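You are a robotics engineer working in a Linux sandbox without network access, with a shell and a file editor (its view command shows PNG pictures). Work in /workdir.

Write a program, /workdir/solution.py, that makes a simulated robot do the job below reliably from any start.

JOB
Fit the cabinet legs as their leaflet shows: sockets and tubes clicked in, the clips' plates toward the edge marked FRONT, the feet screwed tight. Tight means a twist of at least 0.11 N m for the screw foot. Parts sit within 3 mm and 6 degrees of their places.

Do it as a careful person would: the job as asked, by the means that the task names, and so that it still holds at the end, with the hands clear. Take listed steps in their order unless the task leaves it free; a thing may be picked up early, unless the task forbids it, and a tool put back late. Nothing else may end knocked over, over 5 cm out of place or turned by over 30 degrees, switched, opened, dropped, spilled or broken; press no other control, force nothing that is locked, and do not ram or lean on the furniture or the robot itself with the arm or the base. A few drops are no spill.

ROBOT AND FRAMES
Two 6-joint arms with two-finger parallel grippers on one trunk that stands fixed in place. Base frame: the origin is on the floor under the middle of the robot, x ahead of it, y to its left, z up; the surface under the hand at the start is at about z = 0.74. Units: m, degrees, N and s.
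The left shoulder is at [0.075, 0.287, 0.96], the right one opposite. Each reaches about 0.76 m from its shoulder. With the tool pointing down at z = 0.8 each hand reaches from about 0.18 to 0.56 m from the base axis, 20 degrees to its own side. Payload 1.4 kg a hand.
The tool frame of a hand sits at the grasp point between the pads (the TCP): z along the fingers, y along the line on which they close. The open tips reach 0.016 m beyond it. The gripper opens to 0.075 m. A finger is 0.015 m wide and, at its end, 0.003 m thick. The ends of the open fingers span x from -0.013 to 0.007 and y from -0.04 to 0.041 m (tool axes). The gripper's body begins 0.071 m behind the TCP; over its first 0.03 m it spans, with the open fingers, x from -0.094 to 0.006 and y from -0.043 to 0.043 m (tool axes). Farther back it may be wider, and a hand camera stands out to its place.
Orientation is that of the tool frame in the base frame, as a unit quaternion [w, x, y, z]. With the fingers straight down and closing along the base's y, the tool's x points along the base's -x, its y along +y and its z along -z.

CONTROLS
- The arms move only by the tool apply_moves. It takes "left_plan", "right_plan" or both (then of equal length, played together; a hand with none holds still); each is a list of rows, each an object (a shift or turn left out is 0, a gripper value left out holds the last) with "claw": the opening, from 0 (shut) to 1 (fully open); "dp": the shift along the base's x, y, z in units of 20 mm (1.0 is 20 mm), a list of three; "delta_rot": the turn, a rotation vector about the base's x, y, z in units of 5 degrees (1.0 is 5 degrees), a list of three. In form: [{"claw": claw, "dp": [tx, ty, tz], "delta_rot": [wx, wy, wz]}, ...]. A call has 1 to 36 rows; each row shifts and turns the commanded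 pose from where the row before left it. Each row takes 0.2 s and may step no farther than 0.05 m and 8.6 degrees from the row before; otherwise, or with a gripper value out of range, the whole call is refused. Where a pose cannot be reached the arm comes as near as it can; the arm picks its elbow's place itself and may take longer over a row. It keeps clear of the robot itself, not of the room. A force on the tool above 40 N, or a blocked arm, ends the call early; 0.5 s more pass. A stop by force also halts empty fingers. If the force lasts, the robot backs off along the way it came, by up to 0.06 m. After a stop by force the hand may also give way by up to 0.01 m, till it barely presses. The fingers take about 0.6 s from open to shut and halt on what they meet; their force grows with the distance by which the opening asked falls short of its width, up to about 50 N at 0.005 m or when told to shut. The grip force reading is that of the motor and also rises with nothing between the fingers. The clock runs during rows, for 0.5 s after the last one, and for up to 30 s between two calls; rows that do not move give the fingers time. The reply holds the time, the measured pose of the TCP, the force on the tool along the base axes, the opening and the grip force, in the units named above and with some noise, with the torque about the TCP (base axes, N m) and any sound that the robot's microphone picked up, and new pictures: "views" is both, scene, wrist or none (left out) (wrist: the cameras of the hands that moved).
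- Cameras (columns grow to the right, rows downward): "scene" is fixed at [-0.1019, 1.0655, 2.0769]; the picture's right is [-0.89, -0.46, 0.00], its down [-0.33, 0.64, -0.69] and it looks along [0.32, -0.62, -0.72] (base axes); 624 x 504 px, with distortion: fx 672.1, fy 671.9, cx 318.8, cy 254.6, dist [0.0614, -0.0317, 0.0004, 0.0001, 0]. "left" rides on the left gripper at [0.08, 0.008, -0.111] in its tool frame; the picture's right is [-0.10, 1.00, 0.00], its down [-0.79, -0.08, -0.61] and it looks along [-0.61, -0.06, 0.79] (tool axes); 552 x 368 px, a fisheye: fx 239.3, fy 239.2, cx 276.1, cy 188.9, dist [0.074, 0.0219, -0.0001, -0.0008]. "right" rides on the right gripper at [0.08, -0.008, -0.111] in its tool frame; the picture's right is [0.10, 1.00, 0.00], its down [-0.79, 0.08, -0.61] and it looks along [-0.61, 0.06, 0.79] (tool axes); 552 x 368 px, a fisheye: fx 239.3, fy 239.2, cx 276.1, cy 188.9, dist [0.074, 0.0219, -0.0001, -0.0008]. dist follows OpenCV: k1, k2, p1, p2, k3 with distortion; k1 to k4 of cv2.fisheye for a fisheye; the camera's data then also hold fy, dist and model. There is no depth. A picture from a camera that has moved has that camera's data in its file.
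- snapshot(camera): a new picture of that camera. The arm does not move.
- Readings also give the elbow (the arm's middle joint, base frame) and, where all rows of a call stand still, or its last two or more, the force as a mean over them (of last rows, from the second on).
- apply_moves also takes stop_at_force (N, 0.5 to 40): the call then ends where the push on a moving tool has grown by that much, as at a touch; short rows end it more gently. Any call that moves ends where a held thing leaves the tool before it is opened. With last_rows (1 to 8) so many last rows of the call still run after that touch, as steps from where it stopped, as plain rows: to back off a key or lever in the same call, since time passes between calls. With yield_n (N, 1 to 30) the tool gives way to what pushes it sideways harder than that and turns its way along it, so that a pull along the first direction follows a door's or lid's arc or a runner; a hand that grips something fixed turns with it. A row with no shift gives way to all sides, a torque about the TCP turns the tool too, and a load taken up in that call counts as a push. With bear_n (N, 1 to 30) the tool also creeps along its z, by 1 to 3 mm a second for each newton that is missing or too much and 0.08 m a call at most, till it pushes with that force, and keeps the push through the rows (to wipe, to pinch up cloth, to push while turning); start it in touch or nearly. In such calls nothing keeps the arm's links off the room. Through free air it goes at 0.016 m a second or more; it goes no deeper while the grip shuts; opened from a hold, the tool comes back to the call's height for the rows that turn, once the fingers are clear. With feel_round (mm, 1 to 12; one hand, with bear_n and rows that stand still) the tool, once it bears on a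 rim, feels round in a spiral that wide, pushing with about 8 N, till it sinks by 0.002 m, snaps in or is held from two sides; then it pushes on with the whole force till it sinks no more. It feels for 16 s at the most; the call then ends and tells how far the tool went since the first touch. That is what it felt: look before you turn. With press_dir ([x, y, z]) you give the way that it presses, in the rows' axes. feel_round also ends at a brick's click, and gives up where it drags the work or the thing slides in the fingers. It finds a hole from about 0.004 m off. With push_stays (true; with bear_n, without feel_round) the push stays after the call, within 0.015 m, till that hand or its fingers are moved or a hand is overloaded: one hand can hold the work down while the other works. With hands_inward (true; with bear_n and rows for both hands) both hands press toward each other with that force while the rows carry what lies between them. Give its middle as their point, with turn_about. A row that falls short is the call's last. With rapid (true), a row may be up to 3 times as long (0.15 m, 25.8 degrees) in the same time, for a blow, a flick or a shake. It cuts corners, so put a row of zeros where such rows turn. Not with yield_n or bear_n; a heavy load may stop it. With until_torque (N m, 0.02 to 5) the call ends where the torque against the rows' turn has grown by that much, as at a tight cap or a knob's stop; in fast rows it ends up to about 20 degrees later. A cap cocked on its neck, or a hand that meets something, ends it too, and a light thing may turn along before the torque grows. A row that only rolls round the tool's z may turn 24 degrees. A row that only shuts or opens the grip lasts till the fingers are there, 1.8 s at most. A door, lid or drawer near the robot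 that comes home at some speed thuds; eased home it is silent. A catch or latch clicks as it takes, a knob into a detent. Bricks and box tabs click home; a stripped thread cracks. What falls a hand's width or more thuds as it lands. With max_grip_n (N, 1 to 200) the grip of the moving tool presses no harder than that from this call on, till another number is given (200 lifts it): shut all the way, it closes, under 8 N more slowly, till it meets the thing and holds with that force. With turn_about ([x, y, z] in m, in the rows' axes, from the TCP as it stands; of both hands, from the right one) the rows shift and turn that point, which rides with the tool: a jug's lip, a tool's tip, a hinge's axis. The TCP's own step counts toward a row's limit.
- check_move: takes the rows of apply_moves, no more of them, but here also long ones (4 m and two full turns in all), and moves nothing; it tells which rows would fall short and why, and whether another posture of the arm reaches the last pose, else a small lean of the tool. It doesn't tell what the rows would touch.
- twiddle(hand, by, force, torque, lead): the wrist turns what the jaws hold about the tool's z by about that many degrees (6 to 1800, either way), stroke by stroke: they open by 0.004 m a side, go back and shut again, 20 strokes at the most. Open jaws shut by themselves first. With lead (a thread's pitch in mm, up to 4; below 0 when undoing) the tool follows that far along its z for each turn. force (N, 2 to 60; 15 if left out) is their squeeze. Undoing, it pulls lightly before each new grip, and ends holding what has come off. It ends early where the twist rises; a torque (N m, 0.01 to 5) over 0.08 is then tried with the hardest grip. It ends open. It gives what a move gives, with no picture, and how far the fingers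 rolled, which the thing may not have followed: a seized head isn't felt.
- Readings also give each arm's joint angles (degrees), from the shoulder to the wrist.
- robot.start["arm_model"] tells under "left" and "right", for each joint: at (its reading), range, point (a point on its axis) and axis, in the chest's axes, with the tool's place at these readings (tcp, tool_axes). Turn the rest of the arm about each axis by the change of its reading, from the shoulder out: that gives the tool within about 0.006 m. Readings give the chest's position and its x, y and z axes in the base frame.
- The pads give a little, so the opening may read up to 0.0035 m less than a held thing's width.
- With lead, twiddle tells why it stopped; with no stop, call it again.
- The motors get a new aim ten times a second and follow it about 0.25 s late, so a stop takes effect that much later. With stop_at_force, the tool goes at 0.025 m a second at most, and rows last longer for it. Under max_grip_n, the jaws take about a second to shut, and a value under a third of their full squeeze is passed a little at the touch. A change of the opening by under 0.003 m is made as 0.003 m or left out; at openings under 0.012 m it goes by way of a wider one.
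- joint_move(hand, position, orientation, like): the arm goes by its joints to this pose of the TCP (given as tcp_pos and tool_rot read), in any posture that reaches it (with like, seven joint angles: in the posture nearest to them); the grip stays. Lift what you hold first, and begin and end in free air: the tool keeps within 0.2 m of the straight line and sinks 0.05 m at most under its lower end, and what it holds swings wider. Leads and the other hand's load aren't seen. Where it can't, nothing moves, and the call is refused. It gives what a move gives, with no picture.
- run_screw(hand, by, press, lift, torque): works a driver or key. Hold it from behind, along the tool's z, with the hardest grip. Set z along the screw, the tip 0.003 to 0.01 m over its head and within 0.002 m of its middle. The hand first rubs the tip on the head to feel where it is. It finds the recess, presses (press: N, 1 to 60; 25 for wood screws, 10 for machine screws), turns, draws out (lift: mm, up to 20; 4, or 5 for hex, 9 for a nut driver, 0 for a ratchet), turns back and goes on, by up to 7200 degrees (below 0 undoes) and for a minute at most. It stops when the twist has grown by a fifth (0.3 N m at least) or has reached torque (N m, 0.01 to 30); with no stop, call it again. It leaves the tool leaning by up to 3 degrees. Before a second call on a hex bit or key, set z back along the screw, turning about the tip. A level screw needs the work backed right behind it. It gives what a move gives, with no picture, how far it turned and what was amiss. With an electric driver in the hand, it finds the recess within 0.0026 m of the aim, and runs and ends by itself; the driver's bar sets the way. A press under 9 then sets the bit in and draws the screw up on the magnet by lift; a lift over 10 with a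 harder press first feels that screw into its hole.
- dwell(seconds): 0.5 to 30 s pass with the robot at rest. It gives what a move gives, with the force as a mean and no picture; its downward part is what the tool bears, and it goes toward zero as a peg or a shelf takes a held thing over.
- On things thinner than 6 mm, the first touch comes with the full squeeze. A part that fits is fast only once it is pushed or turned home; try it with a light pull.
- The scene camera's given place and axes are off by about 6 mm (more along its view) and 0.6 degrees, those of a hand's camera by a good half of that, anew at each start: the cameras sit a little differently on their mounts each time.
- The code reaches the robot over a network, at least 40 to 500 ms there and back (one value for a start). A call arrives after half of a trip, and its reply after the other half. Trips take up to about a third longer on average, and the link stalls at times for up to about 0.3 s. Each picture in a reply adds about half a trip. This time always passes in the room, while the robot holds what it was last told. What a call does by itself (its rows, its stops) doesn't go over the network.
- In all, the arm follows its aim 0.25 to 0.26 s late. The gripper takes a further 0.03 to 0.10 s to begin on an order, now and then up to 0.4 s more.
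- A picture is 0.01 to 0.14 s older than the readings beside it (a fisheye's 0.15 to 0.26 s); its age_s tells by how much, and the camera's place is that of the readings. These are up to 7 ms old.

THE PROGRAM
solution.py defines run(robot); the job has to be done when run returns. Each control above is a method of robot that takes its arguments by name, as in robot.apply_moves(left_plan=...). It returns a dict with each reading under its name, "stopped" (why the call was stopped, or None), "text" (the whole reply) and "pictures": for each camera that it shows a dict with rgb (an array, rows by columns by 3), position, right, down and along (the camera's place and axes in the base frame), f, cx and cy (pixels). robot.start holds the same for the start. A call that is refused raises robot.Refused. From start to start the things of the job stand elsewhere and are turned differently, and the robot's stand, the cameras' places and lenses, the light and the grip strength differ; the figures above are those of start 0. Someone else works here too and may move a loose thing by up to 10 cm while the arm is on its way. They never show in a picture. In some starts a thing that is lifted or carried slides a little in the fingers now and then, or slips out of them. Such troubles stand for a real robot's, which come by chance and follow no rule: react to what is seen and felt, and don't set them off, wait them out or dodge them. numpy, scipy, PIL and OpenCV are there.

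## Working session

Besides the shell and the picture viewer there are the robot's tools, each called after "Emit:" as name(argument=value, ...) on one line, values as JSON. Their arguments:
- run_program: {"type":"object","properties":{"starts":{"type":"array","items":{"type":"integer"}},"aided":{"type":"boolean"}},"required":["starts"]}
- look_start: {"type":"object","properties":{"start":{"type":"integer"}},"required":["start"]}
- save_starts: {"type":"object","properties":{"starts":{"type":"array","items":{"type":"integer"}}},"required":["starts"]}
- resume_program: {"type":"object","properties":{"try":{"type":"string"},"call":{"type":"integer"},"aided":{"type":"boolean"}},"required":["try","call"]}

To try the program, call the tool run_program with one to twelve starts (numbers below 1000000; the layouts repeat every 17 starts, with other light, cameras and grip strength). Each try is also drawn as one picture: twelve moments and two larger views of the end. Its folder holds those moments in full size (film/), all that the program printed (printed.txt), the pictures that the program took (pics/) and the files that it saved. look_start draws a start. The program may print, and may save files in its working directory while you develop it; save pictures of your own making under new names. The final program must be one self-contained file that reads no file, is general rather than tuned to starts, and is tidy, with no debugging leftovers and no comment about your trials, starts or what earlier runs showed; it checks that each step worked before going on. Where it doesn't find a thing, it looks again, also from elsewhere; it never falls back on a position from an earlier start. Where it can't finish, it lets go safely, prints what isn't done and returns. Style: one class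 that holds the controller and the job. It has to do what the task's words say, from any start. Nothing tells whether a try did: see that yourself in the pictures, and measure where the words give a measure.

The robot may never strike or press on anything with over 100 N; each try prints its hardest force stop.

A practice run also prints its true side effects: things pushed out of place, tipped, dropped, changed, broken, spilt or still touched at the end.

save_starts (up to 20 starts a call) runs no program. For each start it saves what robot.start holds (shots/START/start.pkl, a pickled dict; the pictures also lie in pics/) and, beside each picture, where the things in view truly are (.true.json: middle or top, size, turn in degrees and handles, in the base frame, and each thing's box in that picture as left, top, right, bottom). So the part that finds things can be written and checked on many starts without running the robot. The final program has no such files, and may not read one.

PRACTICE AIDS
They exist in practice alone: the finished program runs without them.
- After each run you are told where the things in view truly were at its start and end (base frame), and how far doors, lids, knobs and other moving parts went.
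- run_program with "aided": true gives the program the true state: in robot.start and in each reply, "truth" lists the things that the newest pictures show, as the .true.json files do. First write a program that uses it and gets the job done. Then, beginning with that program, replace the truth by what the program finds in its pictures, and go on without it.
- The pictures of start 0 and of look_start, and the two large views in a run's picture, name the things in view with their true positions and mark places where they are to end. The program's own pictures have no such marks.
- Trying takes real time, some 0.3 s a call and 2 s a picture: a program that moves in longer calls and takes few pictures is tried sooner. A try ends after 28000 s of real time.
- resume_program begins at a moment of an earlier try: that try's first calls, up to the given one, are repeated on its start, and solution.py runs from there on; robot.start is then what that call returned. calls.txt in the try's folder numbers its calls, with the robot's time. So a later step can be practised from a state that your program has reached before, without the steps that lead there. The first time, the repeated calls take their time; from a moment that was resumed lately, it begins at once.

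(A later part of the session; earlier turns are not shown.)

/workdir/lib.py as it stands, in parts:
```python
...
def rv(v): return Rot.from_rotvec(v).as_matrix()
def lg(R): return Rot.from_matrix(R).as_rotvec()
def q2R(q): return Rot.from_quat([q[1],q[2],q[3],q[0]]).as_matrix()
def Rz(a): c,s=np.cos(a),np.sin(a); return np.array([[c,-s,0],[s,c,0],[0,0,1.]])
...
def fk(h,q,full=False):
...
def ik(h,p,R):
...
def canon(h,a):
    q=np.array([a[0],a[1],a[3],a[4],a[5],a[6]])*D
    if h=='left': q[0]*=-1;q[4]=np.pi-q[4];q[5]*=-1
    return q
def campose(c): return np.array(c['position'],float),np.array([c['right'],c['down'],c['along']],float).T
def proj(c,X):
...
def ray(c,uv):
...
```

```bash
cd /workdir; cat > holes.py <<'E'
from lib import *
def find_holes(rgb):
    g=cv2.GaussianBlur(rgb.astype(np.float32).mean(2),(0,0),.6)
    bg=cv2.morphologyEx(g,cv2.MORPH_CLOSE,cv2.getStructuringElement(cv2.MORPH_ELLIPSE,(29,29)))
    ratio=g/(bg+1)
    n,lab,st,ce=cv2.connectedComponentsWithStats((ratio<.62).astype(np.uint8))
    out=[]
    for i in range(1,n):
        x,y,w,h,a=st[i]
        if a<5 or a>600 or x<4 or y<4 or x+w>g.shape[1]-4 or y+h>g.shape[0]-4 or max(w,h)>3*min(w,h) or a<.5*w*h: continue
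        sl=np.s_[y-4:y+h+4,x-4:x+w+4];m=(lab[sl]==i).astype(np.uint8)
        inner=cv2.dilate(m,np.ones((3,3),np.uint8));mid=cv2.dilate(inner,cv2.getStructuringElement(cv2.MORPH_CROSS,(3,3)))
        ring=(cv2.dilate(mid,np.ones((3,3),np.uint8))>0)&(mid==0)
        v=g[sl][ring];b=np.median(v);col=rgb[sl][ring].mean(0)
        if v.min()<.7*b or b<45 or col[1]>1.04*col[0] or col[2]<.62*col[0]: continue
        wgt=np.clip((.85*b-g[sl])/(.3*b),0,1)*mid
        yy,xx=np.mgrid[y-4:y+h+4,x-4:x+w+4]
        out.append([(wgt*xx).sum()/wgt.sum(),(wgt*yy).sum()/wgt.sum(),wgt.sum()])
    return np.array(out).reshape(-1,3)
def pics(run):
    log=pickle.load(open(f'runs/{run}/log.pkl','rb'))
    return log,[(i,h,c,r) for i,(n,k,r) in enumerate(log) for h,c in r.get('pictures',{}).items() if h!='scene']
if __name__=='__main__':
    log,P=pics('003_start0')
    for i,h,c,r in P[2:30]:
        H=find_holes(c['rgb'])
        if len(H)<14 or len(H)>17: continue
        p,R=campose(c);d=ray(c,H[:,:2])@R.T;X=p+d*((.758-p[2])/d[:,2:])
        Y=(X-[.422,-.001,.758])@Rz(-101*D)
        print(i,(Y[:,:2]*1000).round().astype(int).tolist())
E
python3 holes.py
```

```text
4 [[-323, -93], [-346, 170], [-162, 46], [-164, 72], [-136, 47], [-137, 73], [-57, 250], [4, 393], [41, 268], [123, 413], [144, 166], [188, 192], [1642, 1130], [1738, 1120], [1899, 1132]]
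7 [[-146, -89], [-147, -62], [-120, -62], [-12, -100], [-151, 50], [116, -82], [-267, 168], [283, -79], [-263, 184], [-146, 167], [-60, 128], [300, 1], [-9223372036854775808, -9223372036854775808], [-351, 428], [-263, 407], [-236, 442]]
21 [[91, 83], [92, 56], [118, 85], [119, 57], [98, -56], [99, -83], [125, -55], [221, 66], [126, -82], [240, -12], [444, 168], [1096, 302], [553, -200], [611, -212], [378, -1231], [1074, -10153], [2365, -12052]]/workdir/holes.py:18: RuntimeWarning: invalid value encountered in scalar divide
  out.append([(wgt*xx).sum()/wgt.sum(),(wgt*yy).sum()/wgt.sum(),wgt.sum()])
/workdir/holes.py:30: RuntimeWarning: invalid value encountered in cast
  print(i,(Y[:,:2]*1000).round().astype(int).tolist())
```

```bash
cd /workdir; sed -i 's/        yy,xx=np.mgrid/        if wgt.sum()<1: continue\n        yy,xx=np.mgrid/' holes.py; cat > cal1.py <<'E'
from holes import *
from scipy.optimize import least_squares
import itertools
def model(g):
    ax,yf,yb,s=g
    return np.array([[sx*ax+a*s,y+b*s,0] for y in (yf,yb) for sx in(-1,1) for a in(-1,1) for b in(-1,1)])
def quads(X):
    out=[];n=len(X);Dm=np.linalg.norm(X[:,None]-X[None],axis=2)
    for i in range(n):
        nb=[j for j in range(i+1,n) if .017<Dm[i,j]<.05]
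        for t in itertools.combinations(nb,3):
            k=[i,*t];d=np.sort(Dm[np.ix_(k,k)][np.triu_indices(4,1)])
            if d[0]>.019 and d[3]<.036 and d[3]/d[0]<1.3 and d[4]>1.15*d[3] and d[5]<1.25*d[4]: out.append(k)
    return out
G=[.125,-.07,.07,.0135]
data=[]
for run in ['003_start0','003_start8','003_start13']:
    log,P=pics(run);T=[t for t in log[0][2]['truth'] if 'panel' in t['name']][0]
    cp=np.array(T['centre'])+[0,0,.009];Rp=Rz(T['yaw']*D)
    M=model(G)@Rp.T+cp
    for i,h,c,r in P:
        H=find_holes(c['rgb']);p,R=campose(c);d=ray(c,H[:,:2])@R.T;X=p+d*((.758-p[2])/d[:,2:])
        Y=(X-cp)@Rp;idx=[];uv=[]
        for k in quads(X):
            m=Y[k].mean(0)
            if abs(abs(m[0])-.125)>.06 or abs(abs(m[1])-.07)>.06: continue
            g=(m[1]>0)*2+(m[0]>0)
            for j in k: idx.append(g*4+(Y[j,0]>m[0])*2+(Y[j,1]>m[1]));uv.append(H[j,:2])
        if len(idx)<8 or len(set(idx))<len(idx): continue
        idx=np.array(idx);uv=np.array(uv)
        f=lambda x:(proj(c,(M[idx]-p-x[:3])@(rv(x[3:])@R))-uv).ravel()
        s=least_squares(f,np.zeros(6))
        data.append(dict(run=run,i=i,h=h,c={k:v for k,v in c.items() if k!='rgb'},r={k:v for k,v in r.items() if k not in('pictures','truth','text')},idx=idx,uv=uv,x=s.x,cp=cp,Rp=Rp,rms=np.sqrt((s.fun**2).mean()),prev=log[i-1][2][h+'_joint angles']))
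print(len(data),np.percentile([d['rms'] for d in data],[10,50,90,100]))
pickle.dump(data,open('cal.pkl','wb'))
for run in ['003_start0','003_start8','003_start13']:
    sub=[d for d in data if d['run']==run and len(d['idx'])>=12][:25]
    def f(x):
        out=[]
        for k,d in enumerate(sub):
            p,R=campose(d['c']);y=x[3+6*k:9+6*k];M=model([x[0],-.07,x[1],x[2]])@d['Rp'].T+d['cp']
            out.append((proj(d['c'],(M[d['idx']]-p-y[:3])@(rv(y[3:])@R))-d['uv']).ravel())
        return np.r_[np.concatenate(out),(x[1]-.07)*1e4]
    s=least_squares(f,np.r_[.125,.07,.0135,np.concatenate([d['x'] for d in sub])]);print(run,len(sub),s.x[:3]*1000,np.sqrt((s.fun**2).mean()))
E
python3 cal1.py
```

```text
191 [0.0703 0.254  0.5828 1.0212]
003_start0 25 [121.459   70.      13.6002] 0.06034010879644133
003_start8 25 [121.5618  70.      13.5918] 0.08227321702121691
003_start13 25 [121.529   70.      13.6059] 0.07774348005465584
```

```bash
cd /workdir; cat > cal2.py <<'E'
from lib import *
from scipy.optimize import least_squares
data=pickle.load(open('cal.pkl','rb'))
M0=np.array([[sx*.125+a*.014,y+b*.014,0] for y in (-.072,.072) for sx in(-1,1) for a in(-1,1) for b in(-1,1)])
def grav(h,q):
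    p,R,P,A=fk(h,q,True)
    coms=[((P[1]+P[2])/2,1.47,1),((P[2]+P[3])/2,.98,2),((P[3]+P[4])/2,.47,3),(P[4],.4,4),(p+R@[-.035,0,-.10],.8,5)]
    t=np.zeros(6)
    for c,m,k in coms:
        for j in range(k+1): t[j]+=A[j]@np.cross(c-P[j],[0,0,-9.81*m])
    return t
for d in data:
    h=d['h'];r=d['r'];p=np.array(r[h+'_tcp_pos']);R=q2R(r[h+'_tool_rot']);cp,cR=campose(d['c'])
    d['m']=(R.T@(cp-p),R.T@cR)
groups={}
for d in data: groups.setdefault((d['run'],d['h']),[]).append(d)
for key,g in groups.items():
    mp=np.mean([d['m'][0] for d in g],0);mR=Rot.from_matrix([d['m'][1] for d in g]).mean().as_matrix()
    for d in g:
        h=d['h'];cp,cR=campose(d['c']);R=Rot.from_matrix(cR@mR.T).as_matrix();p=np.array(d['r'][h+'_tcp_pos'])
        d['q']=ik(h,p,R);d['tau']=grav(h,d['q']);d['mount']=(mp,mR);d['dq']=d['q']-canon(h,d['prev'])
        M=M0@d['Rp'].T+d['cp']
        s=least_squares(lambda x:(proj(d['c'],(M[d['idx']]-cp-x[:3])@(rv(x[3:])@cR))-d['uv']).ravel(),np.zeros(6))
        d['true']=(cp+s.x[:3],rv(s.x[3:])@cR);d['rms']=np.sqrt((s.fun**2).mean());d['J']=s.jac
if __name__=='__main__':
  for key,g in groups.items():
    g=[d for d in g if d['rms']<.2]
    h=key[1]
    def f(x,show=False):
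        out=[]
        for d in g:
            e=x[:6]+x[15:21]*d['tau']+x[21:27]*np.sign(d['dq'])+x[27:33]*np.tanh(d['tau']/.05)*[0,0,0,1,1,1]
            p,R=fk(h,d['q']+e);mp,mR=d['mount']
            cp=p+R@(mp+x[6:9]);cR=R@rv(x[9:12])@mR
            Z=Rz(x[14]);tp=Z@(d['true'][0]-d['cp'])+d['cp']+[x[12],x[13],0];tR=Z@d['true'][1]
            out.append(np.r_[(cp-tp)*1000,lg(cR@tR.T)*300])
        if show: return np.array(out)
        return np.r_[np.concatenate(out),x[6:9]/.003,x[9:12]/.006,x[12:14]/.0003,x[14]/.005,x[15:]/.1,x[:6]/.1]
    s=least_squares(f,np.zeros(33));x=s.x
    print(key,len(g),'raw',f(np.zeros(33),True).std(0).round(2),'res',f(x,True).std(0).round(2))
    print('  off',(x[:6]/D).round(2),'mount',(x[6:9]*1000).round(1),(x[9:12]/D).round(2),'panel',(x[12:14]*1000).round(1),round(x[14]/D,2))
    print('  sag deg/Nm',(x[15:21]/D).round(2),'dir',(x[21:27]/D).round(2),'sign',(x[27:33]/D).round(2))
E
python3 cal2.py
```

```text
('003_start0', 'left') 33 raw [4.19 3.47 1.4  3.   3.41 1.26] res [1.2  0.85 0.92 1.06 1.   0.66]
  off [-0.21 -0.55  0.04 -0.43  0.17  2.37] mount [ 0.8  0.4 -5.8] [ 0.11 -0.06 -0.  ] panel [ 0.5 -0.3] -0.31
  sag deg/Nm [-0.    0.04  0.02  0.46  0.2  -0.94] dir [-0.1  -0.02 -0.01 -0.11 -0.14 -0.17] sign [-0.   -0.   -0.    0.07  0.01 -0.21]
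('003_start0', 'right') 25 raw [7.02 5.33 3.29 3.33 3.24 2.42] res [1.77 1.26 1.28 0.98 1.13 0.82]
  off [ 0.15 -1.47  2.46 -1.74 -0.48  3.27] mount [ 0.4  3.  -4.4] [-0.39 -0.19 -0.07] panel [1.1 0.9] 0.21
  sag deg/Nm [ 0.    0.06 -0.14 -0.03 -0.81 -0.88] dir [-0.11 -0.07 -0.08 -0.09 -0.09 -0.16] sign [ 0.   -0.    0.    0.17  0.16  0.12]
('003_start8', 'right') 31 raw [2.77 3.74 4.6  5.65 5.3  2.92] res [1.58 2.22 1.61 2.63 1.71 0.81]
  off [-1.49  0.07 -0.24  0.14 -2.77  1.84] mount [ 0.2 -1.4 -4. ] [ 0.01 -0.18  0.05] panel [0.2 0.3] -0.89
  sag deg/Nm [-0.    0.01  0.18  0.1  -6.08 -0.25] dir [-0.07  0.01  0.04 -0.01 -0.15 -0.14] sign [ 0.   -0.   -0.    0.13  0.48 -0.19]
('003_start8', 'left') 31 raw [2.25 1.58 3.5  3.37 3.46 1.67] res [1.5  1.6  1.39 1.03 0.96 1.12]
  off [-1.29 -3.14  5.13 -5.   -0.29 -1.74] mount [ 1.1  5.  -4.7] [-0.04 -0.02 -0.15] panel [ 1.  -1.2] -1.31
  sag deg/Nm [ 0.    0.11 -0.35  0.61  0.01 -0.3 ] dir [ 0.06 -0.06 -0.11 -0.09 -0.09 -0.28] sign [ 0.   -0.    0.    0.09  0.15  0.18]
('003_start13', 'right') 31 raw [3.88 6.62 4.4  5.58 9.91 2.53] res [2.4  2.15 1.43 0.92 1.59 1.08]
  off [ 0.84 -3.3   3.96 -5.49 -2.19 -2.96] mount [-1.4 -1.6 -3.9] [-0.45 -0.34  0.04] panel [2.1 1.8] 1.12
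  sag deg/Nm [ 0.    0.15 -0.11 -0.21  0.42  1.2 ] dir [ 0.07 -0.09 -0.   -0.01 -0.1  -0.23] sign [-0.    0.    0.    0.12  0.07  0.23]
('003_start13', 'left') 34 raw [2.79 5.43 3.9  4.4  4.81 1.94] res [1.14 1.19 1.63 1.63 1.22 1.01]
  off [-0.46  1.38 -1.73  1.57 -2.08  1.9 ] mount [-4.7 -0.1  7.7] [-0.03  0.03  0.  ] panel [-0.9  0.8] -0.09
  sag deg/Nm [ 0.   -0.03  0.21  0.01 -0.72 -0.07] dir [-0.15  0.01  0.02 -0.03 -0.25 -0.14] sign [-0.    0.   -0.    0.1   0.1   0.01]
```

```bash
cd /workdir; cat > cal3.py <<'E'
from cal2 import *
import sys
def rotm(v):
    a=np.linalg.norm(v,axis=-1)[...,None,None]+1e-12
    K=np.zeros(v.shape[:-1]+(3,3));K[...,0,1]=-v[...,2];K[...,0,2]=v[...,1];K[...,1,2]=-v[...,0];K=K-np.swapaxes(K,-1,-2)
    return np.eye(3)+np.sin(a)/a*K+(1-np.cos(a))/a**2*K@K
AX=np.array([[0,0,1],[0,1,0],[0,1,0],[0,1,0],[-1,0,0],[0,0,-1.]]);Q0=np.array([0,0,90,90,90,0])*D
OFF=np.array([[.06,0,.96],[.02,0,0],[0,0,.264],[.245,0,.06],[0,0,-.0739],[0,0,0]])
def fkv(h,q,dp,dr):
    p=np.zeros((len(q),3))+[0,Y0[h],0];R=np.tile(np.eye(3),(len(q),1,1))
    for j in range(6):
        p=p+R@(OFF[j]+dp[j]);R=R@rotm(dr[j])@rotm((q[:,j]-Q0[j])[:,None]*AX[j])
    R=R@DOWN;return p+R@np.array([.044,0,.1664]),R
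SP=dict(off=(6,.05),mount=(3,.004),mrot=(3,.006),panel=(3,.002),sag=(6,.02),dir=(6,.005),sign=(6,.005),gain=(6,.03),s1=(12,.02),s2=(12,.01),dp=(18,.003),dr=(18,.01),lens=(4,2.),ph=(3,.003))
def fit(g,h,use,show=False):
    q=np.array([d['q'] for d in g]);tau=np.array([d['tau'] for d in g]);dq=np.array([d['dq'] for d in g])
    k=np.concatenate([[i]*len(d['idx']) for i,d in enumerate(g)]);M=np.concatenate([M0[d['idx']] for d in g]);uv=np.concatenate([d['uv'] for d in g])
    def un(x):
        o={};i=0
        for n,(m,s) in SP.items():
            if n in use:o[n]=x[i:i+m]*s;i+=m
            else:o[n]=np.zeros(m)
        return o
    mp,mR=g[0]['mount']
    def f(x):
        o=un(x)
        e=o['off']+o['sag']*tau+o['dir']*np.tanh(dq/.03)+o['sign']*np.tanh(tau/.05)+o['gain']*(q-Q0)+o['s1'][:6]*np.sin(q)+o['s1'][6:]*np.cos(q)+o['s2'][:6]*np.sin(2*q)+o['s2'][6:]*np.cos(2*q)
        p,R=fkv(h,q+e,o['dp'].reshape(6,3),o['dr'].reshape(6,3));cp=p+R@(mp+o['mount']);cR=R@rotm(o['mrot'])@mR
        X=M@(rotm(np.array([o['ph'][0],o['ph'][1],o['panel'][2]*3]))@g[0]['Rp']).T+g[0]['cp']+[o['panel'][0],o['panel'][1],o['ph'][2]]
        c=dict(g[0]['c']);c['f']+=o['lens'][0];c['fy']+=o['lens'][0];c['cx']+=o['lens'][1];c['cy']+=o['lens'][2];c['dist']=c['dist']+[o['lens'][3]*.005,0,0,0]
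        return np.r_[(proj(c,np.einsum('ni,nij->nj',X-cp[k],cR[k]))-uv).ravel(),x*.3]
    n=sum(SP[u][0] for u in use);s=least_squares(f,np.zeros(n))
    return np.sqrt((s.fun[:-n]**2).mean()),un(s.x)
if __name__=='__main__':
  base=['off','mount','mrot','panel']
  for extra in ([],['dir'],['dir','sag'],['dir','sign'],['dir','gain'],['dir','s1'],['dir','s2'],['dir','dp'],['dir','dr'],['dir','lens'],['dir','ph'],['dir','sign','sag','gain'],['dir','sign','sag','dp','dr'],['dir','sign','sag','s1','s2'],['dir','sign','sag','s1','s2','dp','dr','lens']):
    print(extra,[round(fit([d for d in g if d['rms']<.2],k[1],base+extra)[0],2) for k,g in groups.items()])
E
python3 cal3.py | sed 's/np.float64//g'
```

```text
[] [(0.86), (0.84), (0.71), (0.97), (0.84), (1.02)]
['dir'] [(0.57), (0.63), (0.58), (0.6), (0.65), (0.72)]
['dir', 'sag'] [(0.45), (0.52), (0.45), (0.57), (0.59), (0.64)]
['dir', 'sign'] [(0.47), (0.58), (0.49), (0.59), (0.54), (0.67)]
['dir', 'gain'] [(0.48), (0.53), (0.48), (0.56), (0.6), (0.66)]
['dir', 's1'] [(0.47), (0.49), (0.47), (0.54), (0.57), (0.66)]
['dir', 's2'] [(0.47), (0.51), (0.48), (0.54), (0.58), (0.65)]
['dir', 'dp'] [(0.42), (0.47), (0.41), (0.56), (0.56), (0.62)]
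['dir', 'dr'] [(0.38), (0.45), (0.46), (0.5), (0.52), (0.62)]
['dir', 'lens'] [(0.54), (0.6), (0.57), (0.59), (0.64), (0.67)]
['dir', 'ph'] [(0.43), (0.46), (0.47), (0.53), (0.62), (0.6)]
['dir', 'sign', 'sag', 'gain'] [(0.41), (0.44), (0.39), (0.51), (0.51), (0.6)]
['dir', 'sign', 'sag', 'dp', 'dr'] [(0.27), (0.34), (0.29), (0.46), (0.41), (0.44)]
['dir', 'sign', 'sag', 's1', 's2'] [(0.38), (0.34), (0.35), (0.47), (0.44), (0.54)]
['dir', 'sign', 'sag', 's1', 's2', 'dp', 'dr', 'lens'] [(0.24), (0.21), (0.23), (0.38), (0.33), (0.32)]
```

```bash
cd /workdir; cat > cal4.py <<'E'
import cal3
from cal3 import *
for run in ['003_start0','003_start8','003_start13']:
    log=pickle.load(open(f'runs/{run}/log.pkl','rb'))
    cmd={h:(np.array(log[0][2][h+'_tcp_pos']),q2R(log[0][2][h+'_tool_rot'])) for h in Y0};C=[dict(cmd)]
    for n,k,r in log[1:]:
        for h in Y0:
            p,R=cmd[h]
            for row in k.get(h+'_plan',[]):
                p=p+np.array(row.get('dp',[0,0,0]))*.02;R=rv(np.array(row.get('delta_rot',[0,0,0]))*5*D)@R
            cmd[h]=(p,R)
        C.append(dict(cmd))
    for d in data:
        if d['run']==run: d['lag']=ik(d['h'],*C[d['i']][d['h']])-d['q'];d['dq0']=d['dq']
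    del log
if __name__=='__main__':
    g=list(groups.values())[3]
    for d in g[:14]: print((d['lag']/D).round(2),(d['dq']/D).round(0),d['tau'].round(2))
    base=['off','mount','mrot','panel']
    M00=M0.copy()
    for sc in (.96,.972,.985,1,1.015):
        M0[:]=M00*sc
        print(sc,[round(float(fit([d for d in g if d['rms']<.2],k[1],base+['dir','sag','sign'])[0]),2) for k,g in groups.items()])
    M0[:]=M00
    for d in data: d['dq']=d['lag']*10
    print('lag',[round(float(fit([d for d in g if d['rms']<.2],k[1],base+['dir','sag','sign'])[0]),2) for k,g in groups.items()])
E
python3 cal4.py
```

```text
[-0.08 -0.06  0.13 -0.42 -0.49 -0.64] [-71.  -2.  10. -26. -15. -29.] [ 0.    6.25  5.58  0.39  0.13 -0.01]
[ 0.02  0.03 -0.11 -0.61  0.92  0.92] [ -9. -16.  11. -31.  21.  62.] [ 0.    7.32  5.88  0.6  -0.18 -0.  ]
[ 0.11  0.33 -0.19  0.34 -0.54 -0.31] [  11.   26.  -21.   28.   -5. -132.] [ 0.   10.02  4.96 -0.22 -0.27 -0.01]
[ 0.03 -0.5   0.49 -0.6  -0.57  0.57] [ 13.  -6.   8. -11.  -7.  30.] [ 0.    9.42  5.11 -0.03 -0.2   0.01]
[ 0.12 -0.08 -0.13 -0.45 -0.48  0.64] [-23.  -6.   0. -25. -10.  34.] [ 0.    9.45  6.03  0.76 -0.06  0.02]
[ 0.17 -0.26  0.48  0.15 -0.36  0.87] [24.  1.  1. 36. -2. 18.] [ 0.    8.54  5.   -0.24 -0.03  0.  ]
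[ 0.24 -0.27  0.38 -0.93  0.76  0.97] [-22.  -7.   1. -16.  21.  35.] [ 0.    8.24  5.66  0.34 -0.17  0.01]
[-0.05  0.13  0.25  0.05 -0.73 -0.43] [ 21.  11. -25.  14. -30. -44.] [ 0.    9.82  5.63  0.33  0.04 -0.  ]
[ 0.08  0.3   0.38 -0.85  0.56 -0.68] [-12.  13.   3. -11.   9. -40.] [ 0.   11.3   5.48  0.2  -0.08  0.01]
[ 0.25  0.    0.07 -0.62  0.81  0.95] [  4. -21.  21.  -8.  15.  13.] [ 0.    8.75  5.7   0.41 -0.19  0.03]
[ 0.04 -0.36  0.11  0.46  0.56  0.83] [ -3. -16.  -4.   1.   7.  13.] [ 0.    7.92  5.53  0.19 -0.04  0.  ]
[ 0.09 -0.47  0.21 -0.58 -0.53 -0.67] [-26.  -3.  -7.  -7. -50. -63.] [ 0.   10.38  5.53  0.19 -0.    0.  ]
[ 0.01  0.6  -0.9   0.89 -0.48 -0.59] [ -4.  17. -17.   3.  -2. -25.] [ 0.   12.21  5.47  0.13 -0.01  0.  ]
[ 0.16 -0.18  0.08 -0.4   0.41  0.84] [ 21. -26.  48. -15.  12. 123.] [ 0.    8.66  5.05 -0.03 -0.    0.  ]
0.96 [0.82, 0.81, 0.65, 0.9, 0.76, 0.94]
0.972 [0.64, 0.67, 0.54, 0.76, 0.65, 0.8]
0.985 [0.5, 0.55, 0.46, 0.64, 0.56, 0.69]
1 [0.42, 0.47, 0.42, 0.56, 0.52, 0.61]
1.015 [0.48, 0.49, 0.47, 0.58, 0.56, 0.62]
lag [0.5, 0.56, 0.49, 0.6, 0.57, 0.76]
```

```bash
cd /workdir; cat > cal5.py <<'E'
from cal4 import *
base=['off','mount','mrot','panel']
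SP['ph']=(3,.01)
for k,g in groups.items():
    r,o=fit([d for d in g if d['rms']<.2],k[1],base+['dir','ph','sign','sag'])
    print(k,round(r,2),'ph',(o['ph']*[1/D,1/D,1000]).round(2),'panel',(o['panel']*[1000,1000,3/D]).round(1),'mount',(o['mount']*1000).round(1),'off',(o['off']/D).round(1))
    print('     dir',(o['dir']/D).round(2),'sign',(o['sign']/D).round(2),'sag',(o['sag']/D).round(2))
for k,g in groups.items():
    r,o=fit([d for d in g if d['rms']<.2],k[1],base+['dir','sign','sag','gain','lens'])
    print(k,round(r,2),'gain',(o['gain']).round(3),'lens',o['lens'].round(2))
# lens from PnP alone
for k,g in groups.items():
    g=[d for d in g if d['rms']<.2 and len(d['idx'])>=12]
    def f(x):
        c=dict(g[0]['c']);c['f']+=x[0];c['fy']+=x[0];c['cx']+=x[1];c['cy']+=x[2];c['dist']=c['dist']+[x[3],0,0,0]
        return np.concatenate([(proj(c,((M0@d['Rp'].T+d['cp'])[d['idx']]-d['true'][0]-y[:3])@(rv(y[3:])@d['true'][1]))-d['uv']).ravel() for d,y in zip(g,x[4:].reshape(-1,6))])
    s=least_squares(f,np.zeros(4+6*len(g)));print(k,s.x[:4],np.sqrt((f(s.x*0)**2).mean()),np.sqrt((s.fun**2).mean()))
E
python3 cal5.py
```

```text
('003_start0', 'left') 0.31 ph [-0.1   0.89 -3.11] panel [ 0.2 -0.8  0.1] mount [ 0.6  0.5 -5. ] off [ 0.1  0.4 -0.5  0.   0.7  2.1]
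     dir [-0.12 -0.    0.   -0.08 -0.14 -0.18] sign [ 0.    0.   -0.01  0.09  0.03  0.03] sag [ 0.    0.02 -0.    0.38  0.93  0.22]
('003_start0', 'right') 0.36 ph [-0.05  1.38 -2.43] panel [ 1.7  2.2 -0.1] mount [ 0.4  3.5 -4.9] off [-0.3  0.2  0.4 -0.6 -1.3  3.2]
     dir [-0.11 -0.07 -0.02 -0.05 -0.11 -0.21] sign [-0.    0.    0.    0.07  0.16  0.14] sag [-0.    0.08 -0.13  0.46 -0.04  0.41]
('003_start8', 'right') 0.32 ph [ 0.09  1.17 -2.9 ] panel [-6.5  1.7 -0.7] mount [ 1.6 -1.2 -3.3] off [-1.2  0.7  0.2  0.9 -2.8  1.9]
     dir [-0.11 -0.04 -0.02 -0.11 -0.12 -0.17] sign [-0.    0.01  0.    0.05  0.1  -0.05] sag [ 0.    0.03 -0.    0.51 -0.01  0.08]
('003_start8', 'left') 0.51 ph [-0.04  0.67 -5.86] panel [ 8.3 -7.1 -0.8] mount [ 0.9  4.8 -1.6] off [-0.7 -0.2  0.3 -4.1  0.3 -1.9]
     dir [-0.07 -0.06 -0.   -0.1  -0.16 -0.34] sign [-0.   -0.    0.    0.04  0.01  0.24] sag [-0.    0.04  0.02  0.31  1.56  0.13]
('003_start13', 'right') 0.49 ph [ 0.54 -0.03  3.15] panel [13.4  9.2  0.6] mount [-1.1 -0.8  2.1] off [ 0.3 -1.1 -0.  -4.1 -2.8 -2.9]
     dir [-0.09 -0.06 -0.02 -0.07 -0.07 -0.27] sign [-0.   -0.01 -0.    0.06  0.22 -0.  ] sag [ 0.    0.05  0.01  0.3  -0.24  0.38]
('003_start13', 'left') 0.49 ph [-0.08  1.18 -1.64] panel [-8.   5.3  0.3] mount [-5.1  0.7  9. ] off [ 0.1  0.2  0.8  2.2 -1.4  2. ]
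     dir [-0.16  0.03  0.03 -0.06 -0.12 -0.23] sign [-0.    0.    0.01  0.04  0.14  0.04] sag [ 0.    0.04 -0.12  0.61  0.24 -0.13]
('003_start0', 'left') 0.4 gain [ 0.001  0.005  0.003  0.007  0.007 -0.001] lens [ 1.02 -2.07  1.11 -0.28]
('003_start0', 'right') 0.41 gain [-0.003  0.03   0.001  0.011  0.004  0.   ] lens [-0.47 -2.77 -0.93 -1.47]
('003_start8', 'right') 0.38 gain [-0.003 -0.003  0.004  0.012 -0.009 -0.   ] lens [ 0.56  0.22 -0.81 -0.32]
('003_start8', 'left') 0.5 gain [ 0.008 -0.014 -0.017 -0.029 -0.011  0.003] lens [ 0.95 -2.56  2.6  -0.43]
('003_start13', 'right') 0.48 gain [ 0.004 -0.009  0.005  0.011  0.01   0.003] lens [ 1.83 -0.73  4.75 -0.07]
('003_start13', 'left') 0.59 gain [ 0.001  0.019 -0.007  0.001 -0.006  0.001] lens [-1.23  0.59 -2.77 -0.24]
('003_start0', 'left') [-0.1277 -0.7029 -0.1644 -0.0007] 0.05282492140185059 0.05158124114129123
('003_start0', 'right') [-1.0789 -0.5785 -0.9039  0.0009] 0.08609340511764804 0.08166898981202517
('003_start8', 'right') [ 0.2263 -1.5881 -1.3989 -0.0016] 0.10279627202381923 0.09625597586813275
('003_start8', 'left') [-0.8919 -1.415  -0.873  -0.0017] 0.07197563636150504 0.060760903129823705
('003_start13', 'right') [ 0.3162 -2.4148 -0.7182 -0.0018] 0.10436109431557274 0.09224673643475609
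('003_start13', 'left') [-0.5462 -1.3674 -0.9713 -0.0023] 0.06998447491091701 0.0607681808858172
```

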